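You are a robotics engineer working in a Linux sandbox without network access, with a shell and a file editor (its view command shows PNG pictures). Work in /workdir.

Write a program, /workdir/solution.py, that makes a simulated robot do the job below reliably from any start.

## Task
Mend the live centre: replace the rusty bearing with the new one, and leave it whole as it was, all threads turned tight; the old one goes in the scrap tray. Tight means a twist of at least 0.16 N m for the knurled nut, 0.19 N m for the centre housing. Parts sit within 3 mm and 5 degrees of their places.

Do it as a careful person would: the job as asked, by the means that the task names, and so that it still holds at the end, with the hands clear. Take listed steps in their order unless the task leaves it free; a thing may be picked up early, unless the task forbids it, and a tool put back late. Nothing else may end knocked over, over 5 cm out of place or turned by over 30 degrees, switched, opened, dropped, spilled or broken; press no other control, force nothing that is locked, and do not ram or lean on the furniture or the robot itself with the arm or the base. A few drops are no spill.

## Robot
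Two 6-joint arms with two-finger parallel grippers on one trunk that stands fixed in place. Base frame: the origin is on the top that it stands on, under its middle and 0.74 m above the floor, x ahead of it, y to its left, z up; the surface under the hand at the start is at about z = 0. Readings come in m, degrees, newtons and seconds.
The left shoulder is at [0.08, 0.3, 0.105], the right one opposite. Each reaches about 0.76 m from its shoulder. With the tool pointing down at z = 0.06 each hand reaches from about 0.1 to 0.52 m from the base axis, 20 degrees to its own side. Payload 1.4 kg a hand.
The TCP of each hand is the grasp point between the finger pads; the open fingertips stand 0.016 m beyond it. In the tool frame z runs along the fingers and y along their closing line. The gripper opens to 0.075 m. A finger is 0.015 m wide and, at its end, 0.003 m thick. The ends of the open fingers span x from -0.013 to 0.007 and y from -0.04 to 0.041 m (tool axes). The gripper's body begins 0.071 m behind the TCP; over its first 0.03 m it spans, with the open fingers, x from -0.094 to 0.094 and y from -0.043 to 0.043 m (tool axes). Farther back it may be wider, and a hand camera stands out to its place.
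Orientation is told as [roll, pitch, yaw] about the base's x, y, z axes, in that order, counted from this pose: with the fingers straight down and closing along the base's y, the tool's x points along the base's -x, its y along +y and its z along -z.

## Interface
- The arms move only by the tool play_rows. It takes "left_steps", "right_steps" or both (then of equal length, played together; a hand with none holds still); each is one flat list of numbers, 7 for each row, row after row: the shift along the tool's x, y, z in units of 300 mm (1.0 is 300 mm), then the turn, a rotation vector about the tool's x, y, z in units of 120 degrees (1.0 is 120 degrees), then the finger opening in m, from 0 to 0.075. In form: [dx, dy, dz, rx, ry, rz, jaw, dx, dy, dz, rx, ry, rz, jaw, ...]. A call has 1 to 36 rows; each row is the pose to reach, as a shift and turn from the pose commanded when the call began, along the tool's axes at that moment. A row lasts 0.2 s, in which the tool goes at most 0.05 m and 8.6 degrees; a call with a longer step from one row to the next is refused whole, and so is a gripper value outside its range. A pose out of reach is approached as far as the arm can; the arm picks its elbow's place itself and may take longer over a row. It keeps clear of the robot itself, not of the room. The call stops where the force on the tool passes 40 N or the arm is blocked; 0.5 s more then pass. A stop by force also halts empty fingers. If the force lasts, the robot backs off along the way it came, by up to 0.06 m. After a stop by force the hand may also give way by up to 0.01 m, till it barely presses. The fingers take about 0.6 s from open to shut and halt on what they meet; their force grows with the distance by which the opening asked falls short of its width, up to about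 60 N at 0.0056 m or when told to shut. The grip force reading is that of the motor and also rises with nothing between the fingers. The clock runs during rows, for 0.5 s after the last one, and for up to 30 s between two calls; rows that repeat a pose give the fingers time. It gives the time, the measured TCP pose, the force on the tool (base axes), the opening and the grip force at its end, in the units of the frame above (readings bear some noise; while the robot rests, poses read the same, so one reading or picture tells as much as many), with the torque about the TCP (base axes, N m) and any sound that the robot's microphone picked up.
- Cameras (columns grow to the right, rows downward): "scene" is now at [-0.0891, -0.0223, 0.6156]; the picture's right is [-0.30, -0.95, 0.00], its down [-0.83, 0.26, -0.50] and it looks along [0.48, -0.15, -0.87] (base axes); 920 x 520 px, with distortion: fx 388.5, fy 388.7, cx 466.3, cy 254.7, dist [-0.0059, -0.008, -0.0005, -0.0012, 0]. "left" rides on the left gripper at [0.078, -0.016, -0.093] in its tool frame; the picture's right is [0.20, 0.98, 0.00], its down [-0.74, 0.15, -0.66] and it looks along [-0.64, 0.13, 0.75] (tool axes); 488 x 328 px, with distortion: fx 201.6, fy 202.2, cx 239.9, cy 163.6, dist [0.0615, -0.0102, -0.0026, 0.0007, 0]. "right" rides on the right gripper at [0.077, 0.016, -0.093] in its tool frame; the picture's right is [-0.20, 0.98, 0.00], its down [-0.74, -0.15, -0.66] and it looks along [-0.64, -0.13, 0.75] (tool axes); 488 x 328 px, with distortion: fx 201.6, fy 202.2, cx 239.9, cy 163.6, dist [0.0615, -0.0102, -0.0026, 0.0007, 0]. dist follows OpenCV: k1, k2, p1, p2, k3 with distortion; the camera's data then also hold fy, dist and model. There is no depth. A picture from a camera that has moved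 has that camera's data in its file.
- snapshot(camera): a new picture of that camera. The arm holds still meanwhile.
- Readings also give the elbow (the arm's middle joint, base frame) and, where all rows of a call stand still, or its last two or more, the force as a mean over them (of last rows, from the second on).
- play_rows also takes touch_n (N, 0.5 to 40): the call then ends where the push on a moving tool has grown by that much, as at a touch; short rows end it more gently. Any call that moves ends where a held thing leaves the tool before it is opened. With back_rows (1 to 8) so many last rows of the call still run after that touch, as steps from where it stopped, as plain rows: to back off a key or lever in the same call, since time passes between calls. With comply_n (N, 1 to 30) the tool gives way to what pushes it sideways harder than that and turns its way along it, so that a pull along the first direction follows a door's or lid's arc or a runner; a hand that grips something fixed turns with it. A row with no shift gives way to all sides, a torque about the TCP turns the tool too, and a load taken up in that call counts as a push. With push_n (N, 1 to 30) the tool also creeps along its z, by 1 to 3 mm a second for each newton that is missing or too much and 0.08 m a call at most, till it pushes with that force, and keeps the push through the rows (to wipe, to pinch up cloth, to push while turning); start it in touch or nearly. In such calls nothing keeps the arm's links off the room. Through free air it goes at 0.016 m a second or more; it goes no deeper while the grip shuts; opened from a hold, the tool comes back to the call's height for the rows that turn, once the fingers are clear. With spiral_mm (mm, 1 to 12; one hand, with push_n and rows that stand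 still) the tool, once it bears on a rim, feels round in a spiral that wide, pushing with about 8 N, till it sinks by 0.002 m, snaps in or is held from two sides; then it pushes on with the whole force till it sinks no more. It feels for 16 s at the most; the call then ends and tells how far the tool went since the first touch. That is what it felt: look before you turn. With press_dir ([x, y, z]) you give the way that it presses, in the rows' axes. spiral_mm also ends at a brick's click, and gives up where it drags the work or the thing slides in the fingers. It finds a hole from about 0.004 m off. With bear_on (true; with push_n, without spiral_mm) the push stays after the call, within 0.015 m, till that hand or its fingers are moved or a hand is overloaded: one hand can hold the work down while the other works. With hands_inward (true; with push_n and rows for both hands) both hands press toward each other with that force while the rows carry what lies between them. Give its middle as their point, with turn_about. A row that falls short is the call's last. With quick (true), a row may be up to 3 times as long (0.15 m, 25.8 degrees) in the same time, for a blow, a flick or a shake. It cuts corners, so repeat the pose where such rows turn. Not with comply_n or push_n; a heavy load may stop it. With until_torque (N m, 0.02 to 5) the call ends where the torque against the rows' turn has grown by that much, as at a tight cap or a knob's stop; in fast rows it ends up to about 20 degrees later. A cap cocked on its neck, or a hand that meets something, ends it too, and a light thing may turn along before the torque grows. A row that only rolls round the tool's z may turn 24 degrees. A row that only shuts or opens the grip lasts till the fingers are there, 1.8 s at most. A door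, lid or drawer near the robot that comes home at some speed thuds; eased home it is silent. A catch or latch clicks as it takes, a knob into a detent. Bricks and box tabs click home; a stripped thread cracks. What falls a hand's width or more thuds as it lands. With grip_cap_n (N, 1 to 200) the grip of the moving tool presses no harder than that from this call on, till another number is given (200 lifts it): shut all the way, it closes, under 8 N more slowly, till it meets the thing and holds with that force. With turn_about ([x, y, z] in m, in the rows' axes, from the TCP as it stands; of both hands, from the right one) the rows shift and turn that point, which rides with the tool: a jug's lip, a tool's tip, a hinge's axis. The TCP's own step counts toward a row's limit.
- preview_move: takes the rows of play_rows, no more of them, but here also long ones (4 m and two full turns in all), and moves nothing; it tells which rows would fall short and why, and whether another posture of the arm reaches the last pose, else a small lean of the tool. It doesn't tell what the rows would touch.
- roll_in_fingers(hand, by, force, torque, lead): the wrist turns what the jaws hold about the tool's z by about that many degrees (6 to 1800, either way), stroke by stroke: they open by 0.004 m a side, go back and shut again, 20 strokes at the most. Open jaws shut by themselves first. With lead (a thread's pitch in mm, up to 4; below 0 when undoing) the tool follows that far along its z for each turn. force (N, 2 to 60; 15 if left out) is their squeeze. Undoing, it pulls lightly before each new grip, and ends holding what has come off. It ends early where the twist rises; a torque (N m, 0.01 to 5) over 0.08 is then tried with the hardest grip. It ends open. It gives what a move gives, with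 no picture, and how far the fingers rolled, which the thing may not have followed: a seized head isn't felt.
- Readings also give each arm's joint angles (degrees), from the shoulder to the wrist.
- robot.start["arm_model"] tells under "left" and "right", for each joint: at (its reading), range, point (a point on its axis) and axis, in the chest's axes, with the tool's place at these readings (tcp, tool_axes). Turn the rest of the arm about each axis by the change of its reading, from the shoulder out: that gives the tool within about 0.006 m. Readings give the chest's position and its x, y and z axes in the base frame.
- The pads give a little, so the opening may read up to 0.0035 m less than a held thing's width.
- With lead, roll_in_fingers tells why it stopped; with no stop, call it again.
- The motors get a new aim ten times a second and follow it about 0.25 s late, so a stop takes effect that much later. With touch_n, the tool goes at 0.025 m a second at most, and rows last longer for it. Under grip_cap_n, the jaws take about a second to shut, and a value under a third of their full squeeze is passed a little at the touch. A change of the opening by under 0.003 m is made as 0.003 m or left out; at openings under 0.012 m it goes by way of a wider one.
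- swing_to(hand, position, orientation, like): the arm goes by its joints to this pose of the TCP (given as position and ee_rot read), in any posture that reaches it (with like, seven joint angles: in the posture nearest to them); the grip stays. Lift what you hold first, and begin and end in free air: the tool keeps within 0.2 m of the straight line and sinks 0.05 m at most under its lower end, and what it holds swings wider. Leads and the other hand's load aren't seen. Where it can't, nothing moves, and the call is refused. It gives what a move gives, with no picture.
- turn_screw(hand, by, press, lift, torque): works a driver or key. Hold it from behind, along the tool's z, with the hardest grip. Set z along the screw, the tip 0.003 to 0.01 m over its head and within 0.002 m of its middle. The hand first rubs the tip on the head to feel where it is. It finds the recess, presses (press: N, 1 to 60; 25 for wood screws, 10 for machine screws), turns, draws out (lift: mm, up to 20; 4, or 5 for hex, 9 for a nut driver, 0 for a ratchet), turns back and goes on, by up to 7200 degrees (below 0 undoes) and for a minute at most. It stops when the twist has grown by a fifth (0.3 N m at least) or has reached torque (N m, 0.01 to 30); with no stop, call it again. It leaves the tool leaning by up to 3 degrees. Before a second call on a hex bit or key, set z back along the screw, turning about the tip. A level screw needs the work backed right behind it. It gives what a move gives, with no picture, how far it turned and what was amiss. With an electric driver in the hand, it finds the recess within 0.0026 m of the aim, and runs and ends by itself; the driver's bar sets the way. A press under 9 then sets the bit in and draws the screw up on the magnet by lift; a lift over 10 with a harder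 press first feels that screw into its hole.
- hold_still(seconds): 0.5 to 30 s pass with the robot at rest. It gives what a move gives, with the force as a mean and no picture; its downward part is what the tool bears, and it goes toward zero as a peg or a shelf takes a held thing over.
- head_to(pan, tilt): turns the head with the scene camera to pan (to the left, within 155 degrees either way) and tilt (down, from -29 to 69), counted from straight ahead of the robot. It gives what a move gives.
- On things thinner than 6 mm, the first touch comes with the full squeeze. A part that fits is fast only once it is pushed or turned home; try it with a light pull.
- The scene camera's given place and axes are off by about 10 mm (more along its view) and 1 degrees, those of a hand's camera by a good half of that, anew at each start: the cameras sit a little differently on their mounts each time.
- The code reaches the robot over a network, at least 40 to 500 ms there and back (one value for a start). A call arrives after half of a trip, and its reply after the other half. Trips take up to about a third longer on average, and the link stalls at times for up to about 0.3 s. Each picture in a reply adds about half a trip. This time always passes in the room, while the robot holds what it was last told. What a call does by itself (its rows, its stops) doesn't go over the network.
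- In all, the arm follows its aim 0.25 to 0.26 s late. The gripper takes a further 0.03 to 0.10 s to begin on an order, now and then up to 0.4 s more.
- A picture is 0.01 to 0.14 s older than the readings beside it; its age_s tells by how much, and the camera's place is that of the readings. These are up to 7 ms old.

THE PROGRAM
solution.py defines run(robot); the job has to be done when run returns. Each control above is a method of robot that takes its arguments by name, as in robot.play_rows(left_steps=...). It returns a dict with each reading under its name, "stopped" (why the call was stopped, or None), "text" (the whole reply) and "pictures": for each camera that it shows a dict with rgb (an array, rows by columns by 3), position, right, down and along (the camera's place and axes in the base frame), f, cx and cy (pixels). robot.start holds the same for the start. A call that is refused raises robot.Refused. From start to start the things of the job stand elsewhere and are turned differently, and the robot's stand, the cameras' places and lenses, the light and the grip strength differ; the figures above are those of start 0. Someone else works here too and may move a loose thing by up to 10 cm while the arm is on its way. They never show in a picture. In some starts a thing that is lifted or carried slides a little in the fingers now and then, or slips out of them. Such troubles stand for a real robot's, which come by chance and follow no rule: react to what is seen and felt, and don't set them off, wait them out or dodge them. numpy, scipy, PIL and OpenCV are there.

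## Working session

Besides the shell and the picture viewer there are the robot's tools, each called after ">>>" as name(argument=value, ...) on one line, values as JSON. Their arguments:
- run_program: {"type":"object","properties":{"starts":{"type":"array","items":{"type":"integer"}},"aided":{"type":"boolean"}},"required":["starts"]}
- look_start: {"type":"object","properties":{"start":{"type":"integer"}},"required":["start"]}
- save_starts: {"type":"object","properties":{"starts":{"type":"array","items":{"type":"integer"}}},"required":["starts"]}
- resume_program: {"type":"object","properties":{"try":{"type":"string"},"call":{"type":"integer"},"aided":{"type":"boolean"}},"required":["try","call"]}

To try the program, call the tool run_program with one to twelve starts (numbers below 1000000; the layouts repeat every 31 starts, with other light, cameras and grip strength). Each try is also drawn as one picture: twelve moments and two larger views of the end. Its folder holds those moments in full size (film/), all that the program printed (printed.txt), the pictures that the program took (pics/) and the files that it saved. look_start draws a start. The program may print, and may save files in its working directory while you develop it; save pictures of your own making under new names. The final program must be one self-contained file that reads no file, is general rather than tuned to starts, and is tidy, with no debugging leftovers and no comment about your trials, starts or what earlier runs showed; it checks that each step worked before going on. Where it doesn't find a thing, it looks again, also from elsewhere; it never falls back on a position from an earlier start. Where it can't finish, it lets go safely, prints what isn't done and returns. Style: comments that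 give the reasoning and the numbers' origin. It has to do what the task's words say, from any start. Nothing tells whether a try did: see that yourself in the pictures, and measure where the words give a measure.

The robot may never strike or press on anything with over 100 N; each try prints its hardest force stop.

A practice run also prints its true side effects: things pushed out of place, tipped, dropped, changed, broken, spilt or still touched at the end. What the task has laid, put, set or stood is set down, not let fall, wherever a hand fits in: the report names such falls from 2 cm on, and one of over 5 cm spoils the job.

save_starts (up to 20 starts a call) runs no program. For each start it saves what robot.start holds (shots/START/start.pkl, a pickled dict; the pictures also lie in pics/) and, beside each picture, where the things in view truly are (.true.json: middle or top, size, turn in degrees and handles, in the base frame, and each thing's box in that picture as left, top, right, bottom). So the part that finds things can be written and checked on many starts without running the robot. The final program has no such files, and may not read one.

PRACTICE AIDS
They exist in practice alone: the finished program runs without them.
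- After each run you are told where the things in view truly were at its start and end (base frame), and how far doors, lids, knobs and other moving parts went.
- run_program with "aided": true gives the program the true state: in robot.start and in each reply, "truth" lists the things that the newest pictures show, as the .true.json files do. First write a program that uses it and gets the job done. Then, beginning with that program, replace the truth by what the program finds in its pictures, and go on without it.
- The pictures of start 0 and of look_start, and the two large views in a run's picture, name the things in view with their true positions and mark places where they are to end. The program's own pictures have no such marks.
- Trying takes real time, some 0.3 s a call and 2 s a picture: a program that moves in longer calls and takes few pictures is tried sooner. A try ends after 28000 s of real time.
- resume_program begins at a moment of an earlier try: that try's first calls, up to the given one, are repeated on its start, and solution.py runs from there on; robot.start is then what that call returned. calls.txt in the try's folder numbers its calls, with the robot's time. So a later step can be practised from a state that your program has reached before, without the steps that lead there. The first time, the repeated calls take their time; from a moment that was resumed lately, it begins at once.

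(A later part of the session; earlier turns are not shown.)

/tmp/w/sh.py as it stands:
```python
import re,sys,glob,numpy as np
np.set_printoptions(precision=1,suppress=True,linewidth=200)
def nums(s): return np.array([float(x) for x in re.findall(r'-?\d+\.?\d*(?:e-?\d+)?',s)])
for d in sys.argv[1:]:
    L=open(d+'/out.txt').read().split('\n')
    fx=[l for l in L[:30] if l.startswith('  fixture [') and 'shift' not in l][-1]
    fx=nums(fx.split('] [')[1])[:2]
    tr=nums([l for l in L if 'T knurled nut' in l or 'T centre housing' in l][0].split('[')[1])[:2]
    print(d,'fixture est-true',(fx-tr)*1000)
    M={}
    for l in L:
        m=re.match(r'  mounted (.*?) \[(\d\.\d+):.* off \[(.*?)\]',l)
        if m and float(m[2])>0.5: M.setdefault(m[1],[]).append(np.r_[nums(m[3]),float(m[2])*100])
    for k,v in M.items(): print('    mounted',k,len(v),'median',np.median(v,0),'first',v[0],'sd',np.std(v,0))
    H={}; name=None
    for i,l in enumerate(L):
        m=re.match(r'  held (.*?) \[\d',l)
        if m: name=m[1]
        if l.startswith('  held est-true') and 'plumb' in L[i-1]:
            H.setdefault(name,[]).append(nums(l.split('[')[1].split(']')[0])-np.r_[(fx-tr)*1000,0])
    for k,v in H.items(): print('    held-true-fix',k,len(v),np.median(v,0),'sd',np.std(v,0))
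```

```bash
cd /workdir; sed -n 25,140p runs/030_start68/out.txt | cut -c1-230
```

```text
=== centre housing: park
  stance yaw_rel 0 tilt 35 room 43
    #9 t=17.2 play_ r n=6 p=[213.4, -150.7, 234.2] e=[2.0, -18.6, 42.5] F=[-2.3, -0.8, -3.3] Tz=-0.04 o=0.06 g=0.0 
  swing (np.int64(240), np.int64(-120), np.int64(120), 0)
    #10 t=19.0 play_ r n=6 p=[208.7, -152.3, 158.6] e=[1.7, -1.4, 42.6] F=[0.0, -0.7, 1.8] Tz=0.03 o=0.06 g=0.1 
    #11 snapshot right
  fixture [1.00: o1.00 c0.99 t0.98]  [ 0.24  0.59  0.39  0.64  1.44 -0.69  5.56  1.66  2.75 -0.25 -0.81] shift [-0.21  0.83 -0.75  0.22  0.53]
  swing (np.int64(220), np.int64(-110), np.int64(110), 0)
    #12 t=21.7 play_ r n=8 p=[211.0, -154.2, 161.1] e=[1.1, 1.8, -67.1] F=[2.1, 0.8, 1.3] Tz=0.06 o=0.042 g=0.0 
  wound off [ 0.32 -1.15  0.73]
    #13 t=23.1 play_ r n=3 p=[211.3, -154.2, 160.8] e=[0.9, 1.8, -67.4] F=[-2.0, -0.6, 0.6] Tz=0.0 o=0.023 g=52.2 
    #14 t=25.9 play_ r n=11 p=[208.5, -155.2, 160.0] e=[-1.7, -2.3, 150.3] F=[1.3, 1.4, 0.4] Tz=-0.09 o=0.0228 g=52.3 
  stroke turned 0.60 by 218 
    #15 t=29.5 play_ r n=14 p=[210.3, -152.8, 163.1] e=[0.9, 2.1, -66.8] F=[1.8, 0.7, 1.4] Tz=0.05 o=0.0418 g=0.1 
  wound off [-0.7   0.61  1.59]
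    #16 t=30.9 play_ r n=3 p=[210.8, -152.6, 162.7] e=[0.2, 2.0, -67.2] F=[-3.2, -1.7, -0.2] Tz=-0.05 o=0.0228 g=51.6 
    #17 t=33.7 play_ r n=11 p=[209.9, -155.7, 161.4] e=[-2.0, -2.0, 150.6] F=[1.4, 2.1, 1.6] Tz=-0.09 o=0.0228 g=52.2 
        T centre housing [0.212, -0.156, 0.126] tilt 0 z [0.048, 0.204]
  stroke turned 1.19 by 218 
    #18 t=37.3 play_ r n=14 p=[210.6, -152.2, 163.8] e=[1.2, 2.3, -67.2] F=[2.0, 0.7, 1.3] Tz=0.03 o=0.0418 g=0.1 
  wound off [0.31 0.47 1.21]
    #19 t=38.8 play_ r n=3 p=[210.7, -152.6, 162.5] e=[0.4, 2.2, -66.7] F=[-2.8, -2.1, 0.8] Tz=-0.08 o=0.023 g=51.8 
    #20 t=41.6 play_ r n=11 p=[208.7, -155.2, 161.2] e=[-2.0, -2.1, 150.6] F=[2.4, 1.3, 1.0] Tz=-0.1 o=0.023 g=52.0 
  stroke turned 1.79 by 218 
    #21 t=45.2 play_ r n=14 p=[210.2, -152.7, 164.2] e=[1.0, 2.1, -67.0] F=[2.4, 1.2, 0.8] Tz=0.03 o=0.042 g=0.1 
  wound off [-0.75  0.57  0.9 ]
    #22 t=46.6 play_ r n=3 p=[210.5, -152.2, 163.8] e=[0.4, 2.0, -67.4] F=[-2.9, -2.0, -0.2] Tz=0.03 o=0.0228 g=52.1 
    #23 t=49.4 play_ r n=11 p=[209.3, -155.6, 162.8] e=[-2.1, -2.3, 150.5] F=[1.4, 1.1, 2.6] Tz=-0.07 o=0.0228 g=52.1 
        T centre housing [0.212, -0.156, 0.128] tilt 0 z [0.05, 0.206]
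  stroke turned 2.38 by 218 
    #24 t=53.0 play_ r n=14 p=[210.4, -153.2, 164.7] e=[1.1, 2.1, -67.2] F=[2.6, 1.0, 1.8] Tz=0.01 o=0.042 g=0.0 
  wound off [-0.59  0.22  0.57]
    #25 t=54.4 play_ r n=3 p=[210.8, -152.9, 164.4] e=[1.0, 2.1, -67.6] F=[-1.2, -1.9, 1.4] Tz=0.0 o=0.0228 g=52.1 
    #26 t=57.2 play_ r n=11 p=[208.9, -154.8, 163.7] e=[-2.0, -2.2, 150.6] F=[2.6, 1.7, 2.4] Tz=-0.09 o=0.0228 g=52.0 
  stroke turned 2.98 by 218 
    #27 t=60.6 play_ r n=13 p=[211.8, -154.1, 166.0] e=[1.6, 1.8, -54.8] F=[0.7, 1.8, 1.7] Tz=0.06 o=0.0418 g=0.0 
  wound off [0.04 0.21 1.07]
    #28 t=62.0 play_ r n=3 p=[212.3, -153.7, 165.0] e=[1.0, 1.8, -55.3] F=[-2.0, -1.1, 0.2] Tz=0.03 o=0.0228 g=52.1 
    #29 t=64.8 play_ r n=11 p=[207.0, -156.6, 163.6] e=[-1.7, -2.3, 150.6] F=[1.1, 1.4, 0.1] Tz=-0.06 o=0.0228 g=52.4 
  stroke turned 3.55 by 206 
    #30 t=66.3 play_ r n=3 p=[207.0, -155.9, 162.5] e=[-1.0, -2.4, 151.9] F=[-1.5, -0.8, -2.5] Tz=0.02 o=0.0499 g=0.0 
    #31 t=69.1 play_ r n=11 p=[208.1, -155.8, 161.7] e=[2.0, -0.9, 43.0] F=[-2.8, -1.9, -2.0] Tz=0.02 o=0.0499 g=0.0 
    #32 t=70.7 play_ r n=5 p=[208.8, -154.5, 173.8] e=[3.1, -36.5, 40.9] F=[1.4, -0.1, 1.9] Tz=0.06 o=0.0499 g=0.2 
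    #33 snapshot right
  mounted centre housing [0.89: o0.89 c0.88 t0.83] [0.2135, -0.1539, 0.0512, 0.0] off [0.54 1.7  0.23] tint [-1.27 -0.1  -0.02]
    #34 t=72.1 play_ r n=3 p=[209.3, -150.4, 167.9] e=[2.7, -34.9, 42.1] F=[-0.3, -0.7, 1.6] Tz=-0.03 o=0.0499 g=0.0 
    #35 t=73.3 play_ r n=3 p=[209.7, -152.8, 172.9] e=[2.6, -36.5, 41.9] F=[0.8, 1.5, 2.5] Tz=-0.04 o=0.0499 g=0.0 
    #36 t=74.7 play_ r n=3 p=[210.0, -153.2, 172.8] e=[2.4, -36.5, 42.0] F=[0.3, 1.5, 2.0] Tz=-0.03 o=0.0221 g=52.5 
    #37 t=76.3 play_ r n=5 p=[218.5, -141.8, 201.3] e=[0.6, -41.7, 58.5] F=[-3.1, -0.2, -0.6] Tz=-0.02 o=0.0185 g=51.9 
PRINT Centre housing: it slid in the fingers; trying again.
=== centre housing: park
    #38 snapshot right
  held centre housing [0.34: o0.34 c0.38 t0.37] [-0.0024, 0.0011, -0.0039, -0.0054, -0.3188, -0.0] tint [-0.7   0.16  0.03]
  held centre housing [0.74: o0.76 c0.64 t0.37] [-0.023, 0.0018, -0.0149, 0.0028, 0.0491, -0.0] tint [-0.39  0.12  0.03]
  grasp [95.41  1.83 98.05] level at 37.9
  held est-true mm [ 1.22  0.96 11.8 ] tilt est 2.1 true 0
  housing spot [0.07 0.11 0.  ] 0.02497451663017273 0.05938541054725647
  stance yaw_rel 60 tilt 38 room 31
    #39 t=79.9 play_ r n=13 p=[189.9, -1.3, 222.4] e=[-2.0, -45.9, 103.2] F=[-0.1, 0.6, -0.8] Tz=0.01 o=0.0 g=39.8 ['stopped in row 9 (right hand): the held thing left the tool; the commanded pose is now the measured one']
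PRINT Centre housing: the centre housing slipped out; trying again.
=== centre housing: park
    #40 t=80.7 swing r n=0 p=[193.9, 8.0, 233.2] e=[-4.8, -48.6, 105.7] F=[-0.2, 0.8, -0.8] Tz=0.01 o=0.0 g=40.0 
    #41 t=82.3 play_ r n=3 p=[190.4, -2.2, 221.1] e=[0.8, -45.8, 101.2] F=[-2.4, -1.1, -3.0] Tz=-0.02 o=0.0552 g=0.1 
    #42 t=83.4 head_ r n=0 p=[190.5, -2.1, 221.0] e=[0.9, -45.8, 101.1] F=[-1.1, -1.2, -2.9] Tz=-0.01 o=0.0552 g=0.0 
    #43 snapshot scene
  feet [0.98: o0.98 c0.92 t1.00] [-0.0008, -0.005, -0.0204, 0.0018, -0.0042, 0.0069]
  watch [0.33: o0.33 c0.28 t0.22] [0.2034, -0.008, 0.0002, 0.0]
  spy centre housing [0.39: o0.39 c0.42 t0.76] [0.1464, -0.1279, 0.0, 0.0] tint [-0.92 -0.17 -0.04]
  stance yaw_rel 15 tilt 35 room 33
    #44 t=85.8 play_ r n=6 p=[193.0, -1.1, 191.8] e=[2.0, -17.1, 79.0] F=[-1.2, -2.4, -2.9] Tz=0.03 o=0.0602 g=0.1 
    #45 snapshot right
  loose centre housing [0.18: o0.18 c0.20 t0.32] [0.1921, -0.0034, -0.0007, 0.0] off [-6.01 -1.15 -0.71] tint [-0.29 -0.03 -0.01]
PRINT Looking for the centre housing.
    #46 snapshot right
  spy centre housing [0.31: o0.31 c0.45 t0.91] [0.0825, 0.2214, 0.0006, 0.0] tint [-1.04 -0.19 -0.05]
    #47 t=89.2 play_ r n=10 p=[259.2, -247.6, 413.0] e=[5.2, -66.8, 10.9] F=[-1.0, 1.1, -1.4] Tz=0.04 o=0.0403 g=0.1 
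    #48 t=90.3 head_ r n=0 p=[259.2, -247.6, 413.2] e=[5.3, -66.8, 10.8] F=[0.1, 0.8, -0.8] Tz=0.03 o=0.0403 g=0.0 
    #49 snapshot scene
  feet [0.98: o0.98 c0.92 t1.00] [-0.0008, -0.005, -0.0204, 0.0018, -0.0042, 0.0069]
  spy centre housing [0.43: o0.43 c0.44 t0.72] [0.1463, -0.1279, 0.0, 0.0] tint [-0.8  -0.17 -0.04]
  stance yaw_rel 30 tilt 0 room 33
    #50 t=93.3 play_ r n=9 p=[193.2, -66.7, 155.5] e=[1.5, -2.5, 88.3] F=[0.0, -1.4, 0.8] Tz=-0.03 o=0.0403 g=0.1 
    #51 snapshot right
  spy centre housing [0.32: o0.32 c0.40 t0.81] [-0.0007, -0.0019, 0.0001, 0.0] tint [-1.18 -0.17 -0.06]
  stance yaw_rel 110 tilt 0 room 5
    #52 t=96.3 play_ r n=9 p=[191.4, 71.5, 161.9] e=[-5.0, -2.2, 178.9] F=[-1.3, -3.2, -1.8] Tz=0.02 o=0.0403 g=0.4 
        T leaflet [0.382, -0.012, 0.133] tilt 0 z [0.0, 0.265]
    #53 snapshot right
  spy centre housing [0.22: o0.22 c0.33 t0.99] [-0.1815, -0.2639, 0.0004, 0.0] tint [-0.93 -0.12 -0.02]
  stance yaw_rel -85 tilt 0 room 13
    #54 t=100.5 play_ r n=15 p=[53.6, -66.8, 159.7] e=[2.3, 2.1, 4.2] F=[1.6, 2.2, 1.6] Tz=0.04 o=0.0403 g=0.0 
        T leaflet [0.384, -0.014, 0.133] tilt 0 z [0.0, 0.265]
    #55 snapshot right
  spy centre housing [0.31: o0.31 c0.30 t0.90] [0.0641, -0.2878, 0.0, 0.0] tint [-1.08 -0.19 -0.05]
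  stance yaw_rel -80 tilt 0 room 18
    #56 t=104.2 play_ r n=13 p=[52.3, 72.2, 167.5] e=[5.1, 1.2, 9.4] F=[-1.8, -3.7, -1.0] Tz=-0.02 o=0.0403 g=0.1 
    #57 snapshot right
  spy centre housing [0.29: o0.29 c0.42 t0.71] [0.156, -0.1097, -0.0, -0.0] tint [-0.95 -0.28 -0.07]
  stance yaw_rel 30 tilt 0 room 38
    #58 t=108.4 play_ r n=15 p=[205.1, -188.3, 162.2] e=[2.4, -7.1, 61.4] F=[-0.1, 0.6, 0.5] Tz=0.04 o=0.0403 g=0.2 
    #59 snapshot right
  spy centre housing [0.39: o0.39 c0.44 t0.90] [0.0796, 0.1828, 0.0001, -0.0] tint [-0.97 -0.2  -0.05]
  stance yaw_rel 30 tilt 0 room -1000
  stance yaw_rel -15 tilt 0 room 25
    #60 t=110.2 play_ r n=6 p=[184.6, -184.6, 153.8] e=[-17.0, -8.1, 66.4] F=[0.8, -0.6, -0.6] Tz=-0.12 o=0.0446 g=2.0 ['stopped in row 5 (right hand): the force on the tool passed its limit at 47 N (the readings are from after th
        T centre housing [0.208, -0.154, 0.129] tilt 3 z [0.05, 0.209]
  stance yaw_rel 30 tilt 0 room 97
    #61 t=111.2 swing r n=0 p=[184.8, -184.2, 153.8] e=[-16.9, -8.2, 66.8] F=[2.7, 0.6, -0.3] Tz=0.0 o=0.0446 g=1.3 
    #62 t=112.6 play_ r n=6 p=[217.0, -174.6, 176.3] e=[11.8, -1.5, 56.1] F=[2.3, 1.0, 1.4] Tz=0.01 o=0.0427 g=2.2 ['stopped in row 5 (right hand): the force on the tool passed its limit at 40 N (the readings are from after the st
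        T centre housing [0.216, -0.159, 0.129] tilt 4 z [0.049, 0.209]
  stance yaw_rel 30 tilt 0 room -1000
  stance yaw_rel 30 tilt 0 room -1000
PRINT Centre housing: the centre housing is not to be found; trying again.
=== centre housing: park
    #63 t=113.4 swing r n=0 p=[217.8, -175.0, 175.8] e=[11.5, -1.5, 56.1] F=[-2.0, 0.7, 0.9] Tz=0.02 o=0.043 g=0.7 
    #64 t=114.8 play_ r n=3 p=[215.9, -173.1, 176.8] e=[1.6, -3.1, 56.1] F=[2.5, 1.6, 1.4] Tz=0.0 o=0.055 g=0.1 
```

```bash
cd /workdir; sed -n 385,425p runs/030_start65/out.txt | cut -c1-230; echo ......; sed -n 840,880p runs/030_start70/out.txt | cut -c1-230; echo .....; sed -n 925,975p runs/030_start77/out.txt | cut -c1-230; ls runs/030_start77
```

```text
  stance yaw_rel 0 tilt 10 room 69
    #181 t=332.3 play_ l n=12 p=[262.5, 244.1, 421.1] e=[-6.4, -67.4, -7.5] F=[-1.1, -2.3, -2.1] Tz=-0.05 o=0.0403 g=0.0 
    #182 t=335.1 play_ r n=10 p=[163.1, -0.2, 172.3] e=[-0.4, -10.2, 73.0] F=[-1.5, -3.0, -2.8] Tz=0.03 o=0.04 g=0.1 
    #183 snapshot right
  fixture [1.00: o1.00 c1.00 t0.71]  [  0.2    0.35   0.17  -2.64  -0.16  -3.99 -10.1    1.46   4.96  -0.05  -0.73] shift [-4.92 13.38  6.11  4.    2.88]
  stance yaw_rel -40 tilt 0 room 30
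    #184 t=338.0 play_ r n=8 p=[254.7, -66.0, 42.0] e=[-1.6, 2.6, 6.7] F=[0.7, -0.7, 1.0] Tz=0.05 o=0.0531 g=0.1 
    #185 snapshot right
  loose rusty bearing [0.97: o0.97 c0.96 t0.87] [0.2497, -0.0612, 0.0027, 0.0] off [-2.86 -1.45  0.68] tint [-0.88  0.1  -0.09]
    #186 t=339.5 play_ r n=3 p=[252.7, -67.0, 21.1] e=[-1.4, 2.9, 7.1] F=[-0.6, -0.5, 1.1] Tz=-0.02 o=0.0531 g=0.0 
    #187 t=340.9 play_ r n=3 p=[254.1, -67.9, 21.1] e=[-1.5, 2.5, 7.4] F=[1.6, 2.3, 0.1] Tz=-0.02 o=0.0531 g=0.1 
    #188 t=342.2 play_ r n=3 p=[254.3, -67.5, 21.1] e=[-1.7, 2.3, 6.2] F=[1.9, 2.4, -0.6] Tz=0.0 o=0.0531 g=0.1 
    #189 t=343.7 play_ r n=4 p=[252.3, -70.0, 16.7] e=[-1.4, 3.0, 6.6] F=[0.0, 2.9, 11.6] Tz=-0.12 o=0.0528 g=0.0 
  touch: over 1.8 depth 5 side [-1.47 -1.91]
    #190 t=345.7 play_ r n=3 p=[252.8, -70.6, 17.2] e=[-1.4, 3.1, 7.0] F=[0.2, 1.0, 5.4] Tz=0.01 o=0.0339 g=31.7 
        T rusty bearing [0.251, -0.062, 0.006] tilt 0 z [0.0, 0.011]
    #191 t=347.1 play_ r n=3 p=[253.7, -70.3, 47.1] e=[-1.0, 2.6, 7.2] F=[-0.1, 0.1, -2.2] Tz=-0.06 o=0.0339 g=31.9 
        T rusty bearing [0.252, -0.061, 0.035] tilt 1 z [0.029, 0.041]
=== rusty bearing: scrap
  stance yaw_rel -35 tilt -1 room 31
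    #192 t=349.3 play_ r n=6 p=[199.3, -245.0, 126.7] e=[-1.4, 2.5, -16.1] F=[2.3, 0.5, 1.3] Tz=0.0 o=0.0045 g=0.2 ['stopped in row 6 (right hand): the held thing left the tool; the commanded pose is now the measured one']
        T rusty bearing [0.172, -0.296, 0.022] tilt 118 z [-0.003, 0.046]
        T scrap tray [0.2, -0.242, 0.013] tilt 0 z [0.0, 0.025]
PRINT Rusty bearing: the rusty bearing slipped out; trying again.
=== rusty bearing: scrap
    #193 t=350.2 swing r n=0 p=[199.5, -244.2, 126.7] e=[-1.2, 2.5, -16.1] F=[-0.4, -0.7, -0.2] Tz=-0.02 o=0.0 g=26.2 
    #194 t=351.9 play_ r n=3 p=[197.1, -247.1, 127.0] e=[-1.1, 2.0, -15.8] F=[1.4, 1.2, 0.2] Tz=0.03 o=0.0547 g=0.1 
    #195 t=353.0 head_ r n=0 p=[197.0, -247.4, 127.0] e=[-1.1, 2.0, -15.8] F=[1.3, 1.8, 0.9] Tz=-0.03 o=0.0547 g=0.0 
    #196 snapshot scene
  feet [1.00: o1.00 c0.98 t1.00] [0.0002, 0.0031, -0.0155, -0.0146, -0.001, -0.012]
  watch [0.90: o0.90 c0.81 t0.82] [0.2501, 0.3997, 0.0, 0.0]
  stance yaw_rel -10 tilt 0 room -12
PRINT Rusty bearing: the hand has no room there; trying again.
=== rusty bearing: scrap
    #197 t=354.6 play_ r n=2 p=[197.2, -247.0, 125.9] e=[-1.8, 2.5, -15.6] F=[-0.6, -0.5, -1.8] Tz=-0.01 o=0.0547 g=0.0 
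    #198 t=355.7 head_ r n=0 p=[197.3, -247.0, 125.9] e=[-1.8, 2.5, -15.6] F=[-1.5, -1.0, -1.6] Tz=0.06 o=0.0547 g=0.0 
    #199 snapshot scene
  feet [1.00: o1.00 c0.98 t1.00] [0.0004, 0.0033, -0.0155, -0.0143, -0.0012, -0.0118]
  watch [0.90: o0.90 c0.81 t0.82] [0.2502, 0.3998, 0.0, 0.0]
  stance yaw_rel -10 tilt 0 room -12
PRINT Rusty bearing: the hand has no room there; trying again.
......
  stance yaw_rel 20 tilt 35 room 37
    #379 t=719.4 play_ l n=12 p=[239.4, 419.3, 191.5] e=[0.8, -15.3, 52.6] F=[-1.4, -2.0, -2.0] Tz=-0.04 o=0.0603 g=0.0 
    #380 snapshot left
  loose centre housing [0.58: o0.58 c0.60 t0.76] [0.2398, 0.4195, -0.0015, 0.0] off [ 1.37  0.26 -3.36] tint [-0.73  0.01  0.  ]
    #381 t=722.0 play_ l n=7 p=[238.9, 418.4, 122.8] e=[0.6, -36.5, 52.3] F=[0.0, 1.6, 2.3] Tz=-0.1 o=0.0603 g=0.0 
    #382 t=723.4 play_ l n=3 p=[239.2, 418.6, 117.3] e=[1.8, -35.6, 51.7] F=[-1.4, -0.9, 1.1] Tz=-0.08 o=0.0603 g=0.1 
    #383 t=724.8 play_ l n=3 p=[237.6, 419.1, 121.0] e=[1.1, -36.4, 52.0] F=[2.3, 0.5, 1.3] Tz=0.07 o=0.0603 g=0.2 
    #384 snapshot left
  loose centre housing [0.65: o0.65 c0.82 t0.81] [0.2399, 0.4182, 0.0005, -0.0] off [ 0.11 -1.28  2.08] tint [-1.22 -0.07 -0.02]
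    #385 t=726.9 play_ l n=3 p=[238.1, 418.4, 121.1] e=[1.3, -36.5, 51.6] F=[1.9, 1.1, 1.0] Tz=0.0 o=0.0224 g=55.8 
    #386 t=728.9 play_ l n=6 p=[244.3, 421.8, 165.0] e=[1.0, -37.7, 52.3] F=[-1.1, 0.5, -8.0] Tz=-0.07 o=0.0224 g=56.0 
        T centre housing [0.243, 0.418, 0.121] tilt 1 z [0.043, 0.2]
=== centre housing: mount
  stance yaw_rel 0 tilt 35 room 11
    #387 t=730.9 play_ l n=11 p=[256.9, 375.3, 262.1] e=[-0.6, -47.0, 28.3] F=[-0.3, -0.1, -1.7] Tz=0.05 o=0.0 g=38.5 ['stopped in row 4 (left hand): the held thing left the tool; the commanded pose is now the measured one']
        T centre housing [0.245, 0.416, 0.079] tilt 2 z [0.0, 0.157]
PRINT Centre housing: the centre housing slipped out; trying again.
=== centre housing: mount
    #388 t=732.0 swing l n=0 p=[267.8, 379.7, 276.6] e=[-1.5, -51.5, 29.1] F=[0.3, 0.3, -1.9] Tz=-0.04 o=0.0 g=37.9 
        T centre housing [0.244, 0.418, 0.078] tilt 0 z [0.0, 0.156]
    #389 t=733.6 play_ l n=3 p=[259.5, 375.0, 260.9] e=[2.1, -46.5, 26.2] F=[-1.0, 1.5, 1.6] Tz=-0.04 o=0.0554 g=0.2 
    #390 t=734.9 head_ r n=0 p=[277.1, -245.8, 417.3] e=[4.5, -66.9, 8.5] F=[0.2, -0.2, -0.6] Tz=0.0 o=0.0402 g=0.1 
    #391 snapshot scene
  feet [1.00: o1.00 c1.00 t1.00] [-0.0004, -0.0075, 0.0079, 0.0108, -0.0048, -0.0125]
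  watch [0.06: o0.06 c0.09 t0.44] [0.2567, 0.3966, -0.0003, 0.0]
  spy centre housing [0.98: o0.98 c0.88 t0.85] [0.2433, 0.4169, 0.0001, 0.0] tint [-1.26 -0.09 -0.02]
  stance yaw_rel -30 tilt 35 room 34
    #392 t=737.9 play_ l n=6 p=[242.2, 418.9, 191.6] e=[2.1, -14.6, 1.1] F=[-0.9, -2.1, -2.6] Tz=0.06 o=0.0605 g=0.2 
    #393 snapshot left
  loose centre housing [0.67: o0.67 c0.65 t0.80] [0.2457, 0.4207, -0.0007, 0.0] off [ 2.32  3.87 -0.66] tint [-0.8   0.01 -0.  ]
    #394 t=740.5 play_ l n=7 p=[243.8, 421.6, 121.7] e=[2.6, -35.3, 0.1] F=[1.5, 0.4, 1.6] Tz=0.05 o=0.0605 g=0.2 
    #395 snapshot left
  loose centre housing [0.83: o0.83 c0.81 t0.81] [0.2438, 0.4205, -0.0006, -0.0] off [-1.82 -0.25  0.06] tint [-1.26 -0.05 -0.01]
    #396 t=742.8 play_ l n=3 p=[243.9, 421.3, 121.6] e=[2.6, -35.4, -0.1] F=[0.5, -1.0, 0.7] Tz=0.06 o=0.0222 g=55.8 
    #397 t=744.8 play_ l n=6 p=[249.3, 423.6, 165.2] e=[3.1, -35.8, -0.6] F=[-1.0, -1.0, -8.1] Tz=-0.08 o=0.0222 g=55.4 
        T centre housing [0.248, 0.422, 0.121] tilt 1 z [0.043, 0.2]
=== centre housing: mount
  stance yaw_rel -15 tilt 35 room 11
    #398 t=748.2 play_ l n=12 p=[234.4, 162.9, 324.6] e=[1.9, -40.5, -57.5] F=[0.8, 0.4, -8.9] Tz=-0.08 o=0.0222 g=56.5 
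        T centre housing [0.231, 0.162, 0.28] tilt 4 z [0.2, 0.36]
    #399 t=750.0 play_ l n=5 p=[189.6, 91.9, 266.4] e=[1.2, -39.3, -74.4] F=[1.8, -0.6, -1.6] Tz=-0.04 o=0.0222 g=56.2 
.....
  mounted knurled nut [0.79: o0.79 c0.97 t0.96] [0.1408, -0.1099, 0.114, -0.0] off [ 0.72  0.33 -1.39] tint [-1.01 -0.36 -0.09]
    #429 t=704.2 play_ r n=3 p=[135.0, -111.1, 154.2] e=[1.4, 0.8, 63.5] F=[-1.5, -2.1, -2.6] Tz=-0.01 o=0.0503 g=0.1 
PRINT The knurled nut is tight.
    #430 t=705.2 head_ r n=0 p=[134.8, -111.7, 154.8] e=[1.4, 1.0, 63.5] F=[-2.6, -2.8, -2.1] Tz=-0.03 o=0.0503 g=0.1 
    #431 snapshot scene
  feet [1.00: o1.00 c0.97 t1.00] [0.0072, 0.0039, 0.016, -0.0042, 0.0117, -0.006]
=== centre housing: mount
  stance yaw_rel 10 tilt 35 room 69
    #432 t=709.4 play_ r n=14 p=[318.6, -523.4, 192.8] e=[1.6, -14.8, -35.3] F=[0.7, 0.8, 1.5] Tz=-0.05 o=0.0602 g=0.0 
    #433 snapshot right
  loose centre housing [0.61: o0.61 c0.60 t0.77] [0.3156, -0.5251, 0.0002, 0.0] off [-1.83  1.03 -4.74] tint [-0.7  -0.01 -0.02]
    #434 t=711.7 play_ r n=7 p=[315.9, -522.0, 118.8] e=[2.6, -35.1, -34.9] F=[2.8, -1.0, 1.4] Tz=-0.05 o=0.0602 g=0.0 
    #435 t=712.9 play_ r n=3 p=[316.5, -522.2, 114.1] e=[3.2, -34.7, -35.8] F=[0.6, 0.7, 2.4] Tz=0.02 o=0.0602 g=0.0 
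    #436 snapshot right
  loose centre housing [0.64: o0.64 c0.81 t0.89] [0.3159, -0.5253, 0.001, 0.0] off [ 0.32 -0.14  0.81] tint [-1.08 -0.06 -0.02]
    #437 t=714.7 play_ r n=3 p=[317.3, -521.2, 113.8] e=[2.7, -34.7, -35.5] F=[-1.6, -0.6, 5.4] Tz=0.09 o=0.0225 g=59.8 
    #438 t=716.4 play_ r n=6 p=[331.5, -532.5, 196.9] e=[0.9, -44.2, -34.4] F=[-0.6, 0.1, -2.2] Tz=0.04 o=0.0 g=45.0 ['stopped in row 6 (right hand): the held thing left the tool; the commanded pose is now the measured one']
        T centre housing [0.319, -0.526, 0.078] tilt 0 z [0.0, 0.156]
PRINT Centre housing: the centre housing slipped out; trying again.
=== centre housing: mount
    #439 t=717.2 swing r n=0 p=[342.2, -542.7, 215.1] e=[-0.2, -49.2, -33.5] F=[-0.1, -0.1, -2.1] Tz=0.0 o=0.0 g=45.6 
    #440 t=718.8 play_ r n=3 p=[331.3, -532.7, 193.9] e=[4.3, -43.5, -37.1] F=[0.8, -0.2, 0.9] Tz=-0.03 o=0.0545 g=0.1 
    #441 t=719.9 head_ r n=0 p=[331.2, -532.6, 193.7] e=[4.3, -43.5, -37.1] F=[0.9, -0.4, 0.5] Tz=0.01 o=0.0545 g=0.1 
    #442 snapshot scene
  feet [1.00: o1.00 c0.98 t1.00] [0.0069, 0.0036, 0.0161, -0.0047, 0.0122, -0.0062]
  stance yaw_rel 35 tilt 35 room 72
    #443 t=722.1 play_ r n=6 p=[345.6, -544.3, 187.3] e=[1.5, -15.0, -9.8] F=[-4.4, 1.8, -2.1] Tz=-0.02 o=0.0605 g=0.0 
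    #444 snapshot right
  loose centre housing [0.25: o0.50 c0.43 t0.12] [0.3243, -0.5326, 0.0004, -0.0] off [-20.47  16.81   0.36] tint [-0.54 -0.   -0.01]
PRINT Looking for the centre housing.
    #445 snapshot right
  spy centre housing [0.19: o0.19 c0.18 t0.54] [0.5358, -0.4673, -0.0, 0.0] tint [-0.45 -0.14 -0.05]
    #446 t=725.4 play_ r n=10 p=[272.0, -295.0, 412.7] e=[8.7, -66.0, -8.3] F=[0.0, -2.6, -2.0] Tz=0.08 o=0.0395 g=0.0 
    #447 t=726.5 head_ r n=0 p=[272.2, -295.4, 412.7] e=[8.7, -66.0, -8.4] F=[-0.3, -0.2, -1.4] Tz=0.04 o=0.0395 g=0.1 
    #448 snapshot scene
  feet [1.00: o1.00 c0.98 t1.00] [0.0074, 0.0039, 0.016, -0.0042, 0.0115, -0.0059]
  spy centre housing [0.96: o0.96 c0.81 t0.70] [0.3167, -0.5234, -0.0008, 0.0] tint [-1.38  0.02 -0.03]
  stance yaw_rel 35 tilt 35 room 68
    #449 t=729.6 play_ r n=9 p=[315.1, -520.9, 185.8] e=[1.7, -14.3, -10.1] F=[-1.3, 2.2, -2.8] Tz=-0.03 o=0.0605 g=0.0 
    #450 snapshot right
  loose centre housing [0.61: o0.61 c0.66 t0.81] [0.3252, -0.5331, 0.0007, 0.0] off [ 8.44 -9.72  0.67] tint [-0.81 -0.03 -0.02]
  stance yaw_rel 35 tilt 35 room 71
    #451 t=731.4 play_ r n=4 p=[324.5, -529.0, 190.0] e=[1.6, -15.2, -10.0] F=[3.2, -2.0, 1.5] Tz=-0.03 o=0.0605 g=0.0 
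    #452 snapshot right
  loose centre housing [0.57: o0.57 c0.63 t0.77] [0.3245, -0.5319, 0.0003, 0.0] off [-0.64  1.18 -0.39] tint [-0.71 -0.02 -0.01]
    #453 t=733.6 play_ r n=7 p=[323.7, -529.0, 118.3] e=[2.5, -35.2, -10.3] F=[2.5, -2.8, 0.6] Tz=-0.03 o=0.0605 g=0.1 
    #454 snapshot right
  loose centre housing [0.60: o0.60 c0.80 t0.87] [0.3255, -0.532, 0.0, -0.0] off [ 0.99 -0.11 -0.24] tint [-1.19 -0.09 -0.04]
    #455 t=735.5 play_ r n=3 p=[324.1, -529.1, 118.0] e=[2.9, -35.1, -10.5] F=[-1.6, 3.0, 0.7] Tz=-0.09 o=0.0225 g=59.8 
    #456 t=737.3 play_ r n=6 p=[328.5, -531.2, 158.4] e=[2.9, -35.9, -10.2] F=[-1.1, 3.2, -8.6] Tz=-0.03 o=0.0225 g=59.9 
        T centre housing [0.322, -0.529, 0.117] tilt 0 z [0.039, 0.196]
calls.txt
film
film.png
log.pkl
out.txt
pics
printed.txt
solution.py
views
```

```bash
cd /workdir; python3 /tmp/w/sh.py runs/030_* | grep -i "030\|housing"; n=$(grep -n "=== centre housing: mount" runs/030_start72/out.txt | head -1 | cut -d: -f1); sed -n "$n,$((n+100))p" runs/030_start72/out.txt | cut -c1-190
```

```text
runs/030_start62 fixture est-true [0.8 0. ]
    mounted centre housing 1 median [ 0.2 -1.4  1.2 83. ] first [ 0.2 -1.4  1.2 83. ] sd [0. 0. 0. 0.]
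    held-true-fix centre housing 1 [-0.5 -1.4  1.2] sd [0. 0. 0.]
runs/030_start63 fixture est-true [0.5 0.2]
    mounted centre housing 1 median [ 0.3  1.2  2.3 86. ] first [ 0.3  1.2  2.3 86. ] sd [0. 0. 0. 0.]
runs/030_start64 fixture est-true [0.8 0.3]
    mounted centre housing 1 median [ 0.4 -0.2  1.2 78. ] first [ 0.4 -0.2  1.2 78. ] sd [0. 0. 0. 0.]
    held-true-fix centre housing 1 [-1.  -1.   2.2] sd [0. 0. 0.]
runs/030_start65 fixture est-true [1.  0.2]
    mounted centre housing 1 median [ 0.   0.4  2.2 67. ] first [ 0.   0.4  2.2 67. ] sd [0. 0. 0. 0.]
runs/030_start67 fixture est-true [0.4 0. ]
    mounted centre housing 1 median [ 0.8  0.5  1.3 67. ] first [ 0.8  0.5  1.3 67. ] sd [0. 0. 0. 0.]
runs/030_start68 fixture est-true [0.9 0.4]
    mounted centre housing 1 median [ 0.5  1.7  0.2 89. ] first [ 0.5  1.7  0.2 89. ] sd [0. 0. 0. 0.]
runs/030_start69 fixture est-true [0.7 0.3]
    mounted centre housing 1 median [ 2.9  0.8  2.1 78. ] first [ 2.9  0.8  2.1 78. ] sd [0. 0. 0. 0.]
runs/030_start70 fixture est-true [0.5 0. ]
    mounted centre housing 1 median [ 1.2  0.5  0.9 72. ] first [ 1.2  0.5  0.9 72. ] sd [0. 0. 0. 0.]
runs/030_start72 fixture est-true [0.2 0. ]
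    mounted centre housing 1 median [-0.1 -0.4  0.5 86. ] first [-0.1 -0.4  0.5 86. ] sd [0. 0. 0. 0.]
    held-true-fix centre housing 12 [-2.2  0.5 -1.6] sd [1.1 1.7 2. ]
runs/030_start73 fixture est-true [0.3 0. ]
    mounted centre housing 1 median [-0.5  0.2  1.  78. ] first [-0.5  0.2  1.  78. ] sd [0. 0. 0. 0.]
    held-true-fix centre housing 1 [-0.5 -0.5  2.3] sd [0. 0. 0.]
runs/030_start75 fixture est-true [ 0.8 -0.3]
    mounted centre housing 1 median [-0.9 -1.9  1.2 90. ] first [-0.9 -1.9  1.2 90. ] sd [0. 0. 0. 0.]
    held-true-fix centre housing 2 [ 1.  -5.8  2.7] sd [0.5 0.7 0. ]
runs/030_start77 fixture est-true [ 0.1 -0.2]
    mounted centre housing 1 median [ 1.5  1.1  1.5 74. ] first [ 1.5  1.1  1.5 74. ] sd [0. 0. 0. 0.]
    held-true-fix centre housing 1 [ 0.8 -0.4  3.4] sd [0. 0. 0.]
=== centre housing: mount
  stance yaw_rel 0 tilt 35 room 113
    #771 t=1153.6 play_ r n=16 p=[115.4, -643.0, 194.4] e=[-2.7, -11.2, -86.5] F=[-0.8, 3.4, -2.7] Tz=0.05 o=0.0601 g=0.1 
    #772 snapshot right
        T white plug gauge [0.09, -1.02, 0.036] tilt 0 z [0.0, 0.072]
        T green plug gauge [0.09, -1.08, 0.036] tilt 0 z [0.0, 0.072]
  loose centre housing [0.78: o0.78 c0.66 t0.76] [0.1063, -0.671, -0.0004, -0.0] off [ 2.34 -1.92 -2.48] tint [-0.73 -0.01 -0.02]
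    #773 t=1155.8 play_ r n=7 p=[122.0, -648.6, 108.8] e=[-2.0, -29.8, -85.7] F=[-0.9, -4.0, 2.4] Tz=0.08 o=0.0601 g=0.1 
    #774 t=1156.9 play_ r n=3 p=[117.4, -649.2, 109.8] e=[-2.1, -30.1, -85.7] F=[0.8, -0.1, -1.6] Tz=-0.06 o=0.0601 g=0.0 
    #775 t=1158.1 play_ r n=3 p=[122.5, -649.6, 110.3] e=[-1.3, -30.2, -85.9] F=[-1.2, -0.8, -1.3] Tz=0.01 o=0.0601 g=0.1 
    #776 snapshot right
  loose centre housing [0.82: o0.82 c0.87 t0.86] [0.1037, -0.6721, -0.001, 0.0] off [-2.61 -1.09 -0.62] tint [-1.19 -0.05 -0.02]
    #777 t=1159.8 play_ r n=3 p=[122.7, -649.7, 110.7] e=[-1.3, -30.2, -85.8] F=[-1.5, -1.0, 0.4] Tz=0.03 o=0.0223 g=55.5 
        T centre housing [0.101, -0.668, 0.078] tilt 0 z [0.0, 0.156]
    #778 t=1161.6 play_ r n=6 p=[122.0, -650.3, 157.5] e=[-2.1, -31.2, -85.7] F=[-0.4, 0.6, -8.4] Tz=0.01 o=0.0223 g=55.8 
        T centre housing [0.101, -0.67, 0.124] tilt 1 z [0.046, 0.203]
=== centre housing: mount
  stance yaw_rel 0 tilt 35 room 11
    #779 t=1166.4 play_ r n=20 p=[183.1, -197.9, 264.4] e=[0.6, -33.7, 34.4] F=[1.4, -0.8, -8.5] Tz=-0.03 o=0.0223 g=55.7 
        T centre housing [0.183, -0.186, 0.237] tilt 4 z [0.157, 0.317]
    #780 t=1168.0 play_ r n=5 p=[149.4, -181.1, 244.0] e=[1.9, -29.8, 55.1] F=[-1.3, 0.6, -5.2] Tz=-0.03 o=0.0223 g=55.7 
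        T centre housing [0.142, -0.164, 0.215] tilt 1 z [0.137, 0.294]
    #781 t=1169.2 play_ r n=3 p=[144.8, -184.8, 241.5] e=[2.2, -31.7, 56.3] F=[2.1, 0.1, -3.9] Tz=0.01 o=0.0223 g=56.3 
        T centre housing [0.138, -0.167, 0.213] tilt 2 z [0.134, 0.292]
    #782 snapshot right
  held centre housing [0.94: o0.94 c0.86 t0.79] [0.0004, 0.0002, 0.0008, -0.001, -0.0186, -0.0] tint [-1.29 -0.14 -0.04]
  grasp [66.45  0.18 97.72] level at 33.8
  held est-true mm [-4.81 -0.19  0.76] tilt est 4.1 true 2
  plumb miss [3.28 0.29] over 9.4
    #783 t=1170.9 play_ r n=5 p=[144.8, -185.8, 241.2] e=[1.9, -31.7, 56.8] F=[0.2, -0.2, -5.4] Tz=0.04 o=0.0223 g=56.2 
        T centre housing [0.136, -0.167, 0.213] tilt 2 z [0.134, 0.292]
  plumb miss [2.1  1.87] over 9.1
    #784 t=1172.5 play_ r n=5 p=[146.3, -183.4, 242.4] e=[2.0, -32.4, 56.6] F=[0.8, -0.1, -4.3] Tz=0.04 o=0.0222 g=56.2 
        T centre housing [0.137, -0.164, 0.213] tilt 3 z [0.133, 0.293]
  plumb miss [ 0.4  -1.75] over 10.3
    #785 t=1174.0 play_ r n=5 p=[146.5, -184.2, 242.0] e=[2.1, -32.2, 56.5] F=[-0.4, 0.4, -4.8] Tz=0.04 o=0.0222 g=55.8 
  plumb miss [ 0.2  -0.38] over 9.9
  held est-true mm [-1.21 -1.93  1.17] tilt est 4.5 true 3
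    #786 t=1175.6 play_ r n=5 p=[158.0, -174.3, 223.3] e=[2.4, -23.9, 55.1] F=[-1.2, 1.5, -5.0] Tz=-0.07 o=0.0222 g=55.7 
        T centre housing [0.146, -0.159, 0.191] tilt 5 z [0.11, 0.272]
  dipped to [ -0.04  -3.41 -11.45]
    #787 t=1177.2 play_ r n=5 p=[144.9, -177.8, 204.5] e=[2.6, -29.4, 56.6] F=[2.1, -0.7, -3.0] Tz=0.06 o=0.0222 g=55.5 
        T centre housing [0.136, -0.161, 0.174] tilt 0 z [0.095, 0.252]
  stage 0.097 residual [-6.28 -0.17 -0.07]
    #788 t=1178.7 play_ r n=5 p=[149.7, -180.0, 185.9] e=[1.2, -29.7, 55.8] F=[-1.4, 2.9, -3.4] Tz=-0.03 o=0.0222 g=55.8 
        T centre housing [0.14, -0.163, 0.155] tilt 1 z [0.077, 0.234]
  stage 0.077 residual [-2.54 -1.21  1.47]
    #789 t=1180.3 play_ r n=5 p=[149.6, -180.5, 171.6] e=[1.3, -30.9, 55.5] F=[-2.9, 0.7, 1.6] Tz=0.0 o=0.0222 g=55.7 
        T centre housing [0.141, -0.164, 0.141] tilt 1 z [0.062, 0.22]
  stage 0.057 residual [-2.15 -2.09  7.83]
PRINT The centre housing did not go on; trying again.
    #790 t=1182.5 play_ r n=8 p=[147.7, -180.8, 248.9] e=[2.8, -30.9, 65.3] F=[-0.1, 0.4, -9.3] Tz=-0.02 o=0.0222 g=55.9 
        T centre housing [0.141, -0.162, 0.219] tilt 2 z [0.14, 0.298]
  stance yaw_rel 0 tilt 34 room 11
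    #791 t=1183.7 play_ r n=3 p=[144.9, -183.7, 241.5] e=[1.7, -30.6, 56.1] F=[1.7, -1.6, -4.1] Tz=0.11 o=0.0222 g=55.7 
        T centre housing [0.137, -0.167, 0.211] tilt 1 z [0.133, 0.29]
    #792 snapshot right
  held centre housing [0.94: o0.94 c0.86 t0.81] [-0.001, 0.0003, -0.0004, -0.0006, -0.0114, -0.0] tint [-1.3  -0.15 -0.04]
  grasp [68.31  0.27 97.9 ] level at 34.2
  held est-true mm [-4.03 -0.61  0.88] tilt est 2.5 true 1
  stance yaw_rel 0 tilt 34 room 11
    #793 t=1185.0 play_ r n=3 p=[149.3, -177.0, 244.4] e=[2.0, -30.5, 55.7] F=[-0.4, -1.4, -8.3] Tz=0.04 o=0.0222 g=56.6 
        T centre housing [0.141, -0.16, 0.214] tilt 1 z [0.136, 0.293]
    #794 snapshot right
  held centre housing [0.94: o0.94 c0.86 t0.81] [-0.0009, 0.0003, -0.0004, -0.0007, -0.0126, -0.0] tint [-1.26 -0.14 -0.05]
  grasp [68.23  0.27 97.95] level at 34.2
  held est-true mm [-5.29  0.05  1.27] tilt est 2.6 true 1
  stance yaw_rel 0 tilt 34 room 11
    #795 t=1186.4 play_ r n=3 p=[149.1, -183.2, 244.9] e=[1.0, -31.7, 56.2] F=[-1.7, 0.5, -4.5] Tz=-0.01 o=0.0222 g=56.0 
        T centre housing [0.14, -0.166, 0.215] tilt 2 z [0.136, 0.294]
    #796 snapshot right
  held centre housing [0.92: o0.92 c0.87 t0.78] [-0.0009, 0.0003, -0.0004, -0.0007, -0.0121, -0.0] tint [-1.32 -0.13 -0.05]
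  grasp [68.26  0.26 97.94] level at 34.2
  held est-true mm [-3.42  0.09  1.08] tilt est 3.6 true 2
  plumb miss [-0.99 -0.27] over 11.7
    #797 t=1188.1 play_ r n=5 p=[148.0, -183.8, 242.7] e=[1.3, -31.2, 56.5] F=[-0.3, 0.5, -4.0] Tz=0.0 o=0.0222 g=55.9 
        T centre housing [0.138, -0.165, 0.213] tilt 2 z [0.134, 0.292]
  plumb miss [0.77 1.74] over 8.8
    #798 t=1189.7 play_ r n=5 p=[147.2, -184.0, 242.4] e=[1.5, -31.1, 56.6] F=[0.9, 0.5, -3.9] Tz=0.03 o=0.0222 g=56.2 
  plumb miss [1.85 2.16] over 8.4
    #799 t=1191.2 play_ r n=5 p=[148.1, -182.7, 242.9] e=[1.3, -31.5, 56.7] F=[1.3, -0.4, -5.3] Tz=0.06 o=0.0222 g=55.7 
  plumb miss [ 0.86 -0.31] over 9.4
    #800 t=1192.8 play_ r n=5 p=[148.5, -183.2, 242.7] e=[1.1, -31.4, 56.8] F=[0.4, -0.3, -6.0] Tz=0.06 o=0.0222 g=55.8 
  plumb miss [0.21 0.75] over 9.1
    #801 t=1194.3 play_ r n=5 p=[148.7, -182.1, 243.0] e=[1.3, -31.6, 56.6] F=[0.3, -0.7, -6.3] Tz=0.05 o=0.0222 g=56.0 
  plumb miss [ 0.01 -1.01] over 9.5
  held est-true mm [-2.68 -0.82  0.89] tilt est 3.6 true 2
    #802 t=1195.9 play_ r n=5 p=[161.5, -169.9, 225.9] e=[1.6, -24.0, 55.5] F=[-1.6, 0.8, -4.9] Tz=-0.08 o=0.0221 g=56.3 
        T centre housing [0.148, -0.155, 0.194] tilt 8 z [0.112, 0.275]
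  dipped to [ 3.15 -0.32 -9.93]
    #803 t=1197.5 play_ r n=5 p=[148.0, -173.7, 210.1] e=[2.2, -29.0, 56.7] F=[1.5, 1.0, -3.7] Tz=0.05 o=0.0221 g=56.4 
        T centre housing [0.138, -0.158, 0.179] tilt 3 z [0.1, 0.259]
  stage 0.099 residual [-4.77  1.55  2.96]
    #804 t=1199.0 play_ r n=5 p=[152.4, -176.4, 191.2] e=[0.9, -29.5, 56.1] F=[-1.5, 1.9, -2.9] Tz=-0.05 o=0.0221 g=56.3 
        T centre housing [0.142, -0.161, 0.16] tilt 3 z [0.081, 0.239]
  stage 0.079 residual [-1.36 -0.14  4.15]
    #805 t=1200.8 play_ r n=6 p=[152.9, -176.7, 172.7] e=[1.2, -29.6, 55.6] F=[-1.1, 1.0, -1.6] Tz=-0.03 o=0.0221 g=55.8 
        T centre housing [0.142, -0.161, 0.142] tilt 2 z [0.063, 0.221]
  stage 0.059 residual [-0.38 -0.67  5.88]
    #806 t=1202.4 play_ r n=5 p=[156.4, -169.7, 170.7] e=[0.3, -32.4, 57.1] F=[-1.2, -3.1, 7.4] Tz=0.01 o=0.0221 g=55.7 
        T centre housing [0.145, -0.156, 0.143] tilt 6 z [0.062, 0.223]
```

```bash
cd /workdir; n=$(grep -n "=== centre housing: mount" runs/030_start72/out.txt | head -1 | cut -d: -f1); tail -n +$n runs/030_start72/out.txt | grep -B2 -A0 "stage 0.0[56]\|touch\|did not go\|===" | grep -v "^--\|#" | cut -c1-150 | head -90; for s in 62 63 64 67 70 73 75 77; do echo == $s;  n=$(grep -n "=== centre housing: mount" runs/030_start$s/out.txt | head -1 | cut -d: -f1); tail -n +$n runs/030_start$s/out.txt | grep "stage\|touch\|did not go\|dipped" | cut -c1-80; done
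```

```text
=== centre housing: mount
        T centre housing [0.101, -0.67, 0.124] tilt 1 z [0.046, 0.203]
=== centre housing: mount
        T centre housing [0.141, -0.164, 0.141] tilt 1 z [0.062, 0.22]
  stage 0.057 residual [-2.15 -2.09  7.83]
PRINT The centre housing did not go on; trying again.
        T centre housing [0.142, -0.161, 0.142] tilt 2 z [0.063, 0.221]
  stage 0.059 residual [-0.38 -0.67  5.88]
        T centre housing [0.145, -0.156, 0.143] tilt 6 z [0.062, 0.223]
  touch: over 12.9 depth 5 side [3.56 5.55]
PRINT The centre housing did not go on; trying again.
        T centre housing [0.154, -0.157, 0.205] tilt 7 z [0.124, 0.287]
  dipped to [ 8.38 -0.29 -0.24]
PRINT The centre housing did not go on; trying again.
        T centre housing [0.151, -0.155, 0.205] tilt 7 z [0.123, 0.286]
  dipped to [12.05  4.39 -1.82]
PRINT The centre housing did not go on; trying again.
        T centre housing [0.146, -0.149, 0.208] tilt 5 z [0.128, 0.288]
  dipped to [5.38 8.56 0.13]
PRINT The centre housing did not go on; trying again.
        T centre housing [0.147, -0.146, 0.207] tilt 8 z [0.125, 0.288]
  dipped to [11.23  9.01 -0.57]
PRINT The centre housing did not go on; trying again.
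        T centre housing [0.142, -0.133, 0.208] tilt 9 z [0.125, 0.29]
  dipped to [ 5.82 20.29  4.  ]
PRINT The centre housing did not go on; trying again.
        T centre housing [0.142, -0.136, 0.212] tilt 6 z [0.131, 0.293]
  dipped to [ 2.07 20.16  4.37]
PRINT The centre housing did not go on; trying again.
        T centre housing [0.142, -0.139, 0.21] tilt 8 z [0.129, 0.292]
  dipped to [ 2.24 14.28  2.98]
PRINT The centre housing did not go on; trying again.
        T centre housing [0.147, -0.147, 0.208] tilt 7 z [0.127, 0.29]
  dipped to [8.32 7.93 0.44]
PRINT The centre housing did not go on; trying again.
        T centre housing [0.098, -0.663, 0.078] tilt 0 z [0.0, 0.156]
=== centre housing: mount
        T centre housing [0.097, -0.663, 0.126] tilt 1 z [0.047, 0.204]
=== centre housing: mount
        T centre housing [0.141, -0.163, 0.141] tilt 1 z [0.063, 0.22]
  stage 0.058 residual [-2.87 -2.73  6.49]
        T centre housing [0.145, -0.156, 0.142] tilt 6 z [0.062, 0.223]
  touch: over 13.2 depth 5 side [3.62 6.41]
PRINT The centre housing did not go on; trying again.
        T centre housing [0.143, -0.162, 0.142] tilt 2 z [0.063, 0.221]
  stage 0.061 residual [-2.45 -0.65  2.95]
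        T centre housing [0.14, -0.16, 0.129] tilt 0 z [0.051, 0.207]
  touch: over 0.3 depth 5 side [-6.21 -0.08]
=== centre housing: mount
== 62
  dipped to [ 3.57 -3.75 -9.59]
  stage 0.100 residual [-0.56 -1.19  0.61]
  stage 0.080 residual [-0.88 -1.22  0.07]
  stage 0.060 residual [-0.95 -0.61  0.2 ]
  touch: over 1.2 depth 5 side [-2.66  1.77]
== 63
  dipped to [ -2.19  -0.29 -14.51]
  stage 0.096 residual [ 0.76 -0.33  0.35]
  stage 0.076 residual [ 0.42 -0.66  0.61]
  stage 0.056 residual [ 0.64 -0.4   0.56]
  touch: over -1.0 depth 5 side [0.7  0.47]
== 64
  dipped to [  0.54  -0.94 -12.48]
  stage 0.097 residual [-0.91  0.84  2.8 ]
  stage 0.077 residual [-0.17 -0.32  2.34]
  stage 0.057 residual [-0.15  0.46  1.79]
  touch: over 2.3 depth 5 side [1.37 3.13]
== 67
  dipped to [ -0.54  -1.54 -13.04]
  stage 0.096 residual [-0.22 -2.8   2.77]
  stage 0.076 residual [ 0.11 -1.67  2.51]
  stage 0.056 residual [-0.66 -1.1   2.45]
  touch: over -0.6 depth 5 side [ 0.76 -0.38]
== 70
  dipped to [ -3.13  -0.65 -12.36]
  stage 0.097 residual [-0.76 -1.34  3.32]
  stage 0.077 residual [-0.63 -0.99  2.17]
  stage 0.057 residual [-0.53 -0.49  1.54]
  touch: over 0.3 depth 5 side [ 1.16 -1.03]
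== 73
  dipped to [  1.68  -3.35 -10.81]
  stage 0.098 residual [-0.11 -3.34  0.89]
  stage 0.078 residual [-1.37 -1.94  0.43]
  stage 0.058 residual [-2.43 -1.5   1.5 ]
  touch: over 0.1 depth 5 side [-1.05 -0.77]
== 75
  dipped to [ 9.42  7.13 -6.3 ]
  stage 0.103 residual [ 5.55 -0.    5.92]
  stage 0.083 residual [5.41 2.37 6.32]
  stage 0.063 residual [6.12 1.88 7.39]
PRINT The centre housing did not go on; trying again.
  dipped to [  2.23  -2.88 -17.01]
  stage 0.092 residual [ 5.18 -4.14  4.96]
  stage 0.072 residual [ 4.92 -3.56  5.19]
  touch: over 4.7 depth 5 side [ 8.74 -0.59]
== 77
  dipped to [ -0.89  -3.39 -14.93]
  stage 0.095 residual [-2.71 -0.02  3.17]
  stage 0.075 residual [-2.53 -0.77  2.55]
  touch: over 1.2 depth 5 side [-0.17 -2.01]
```

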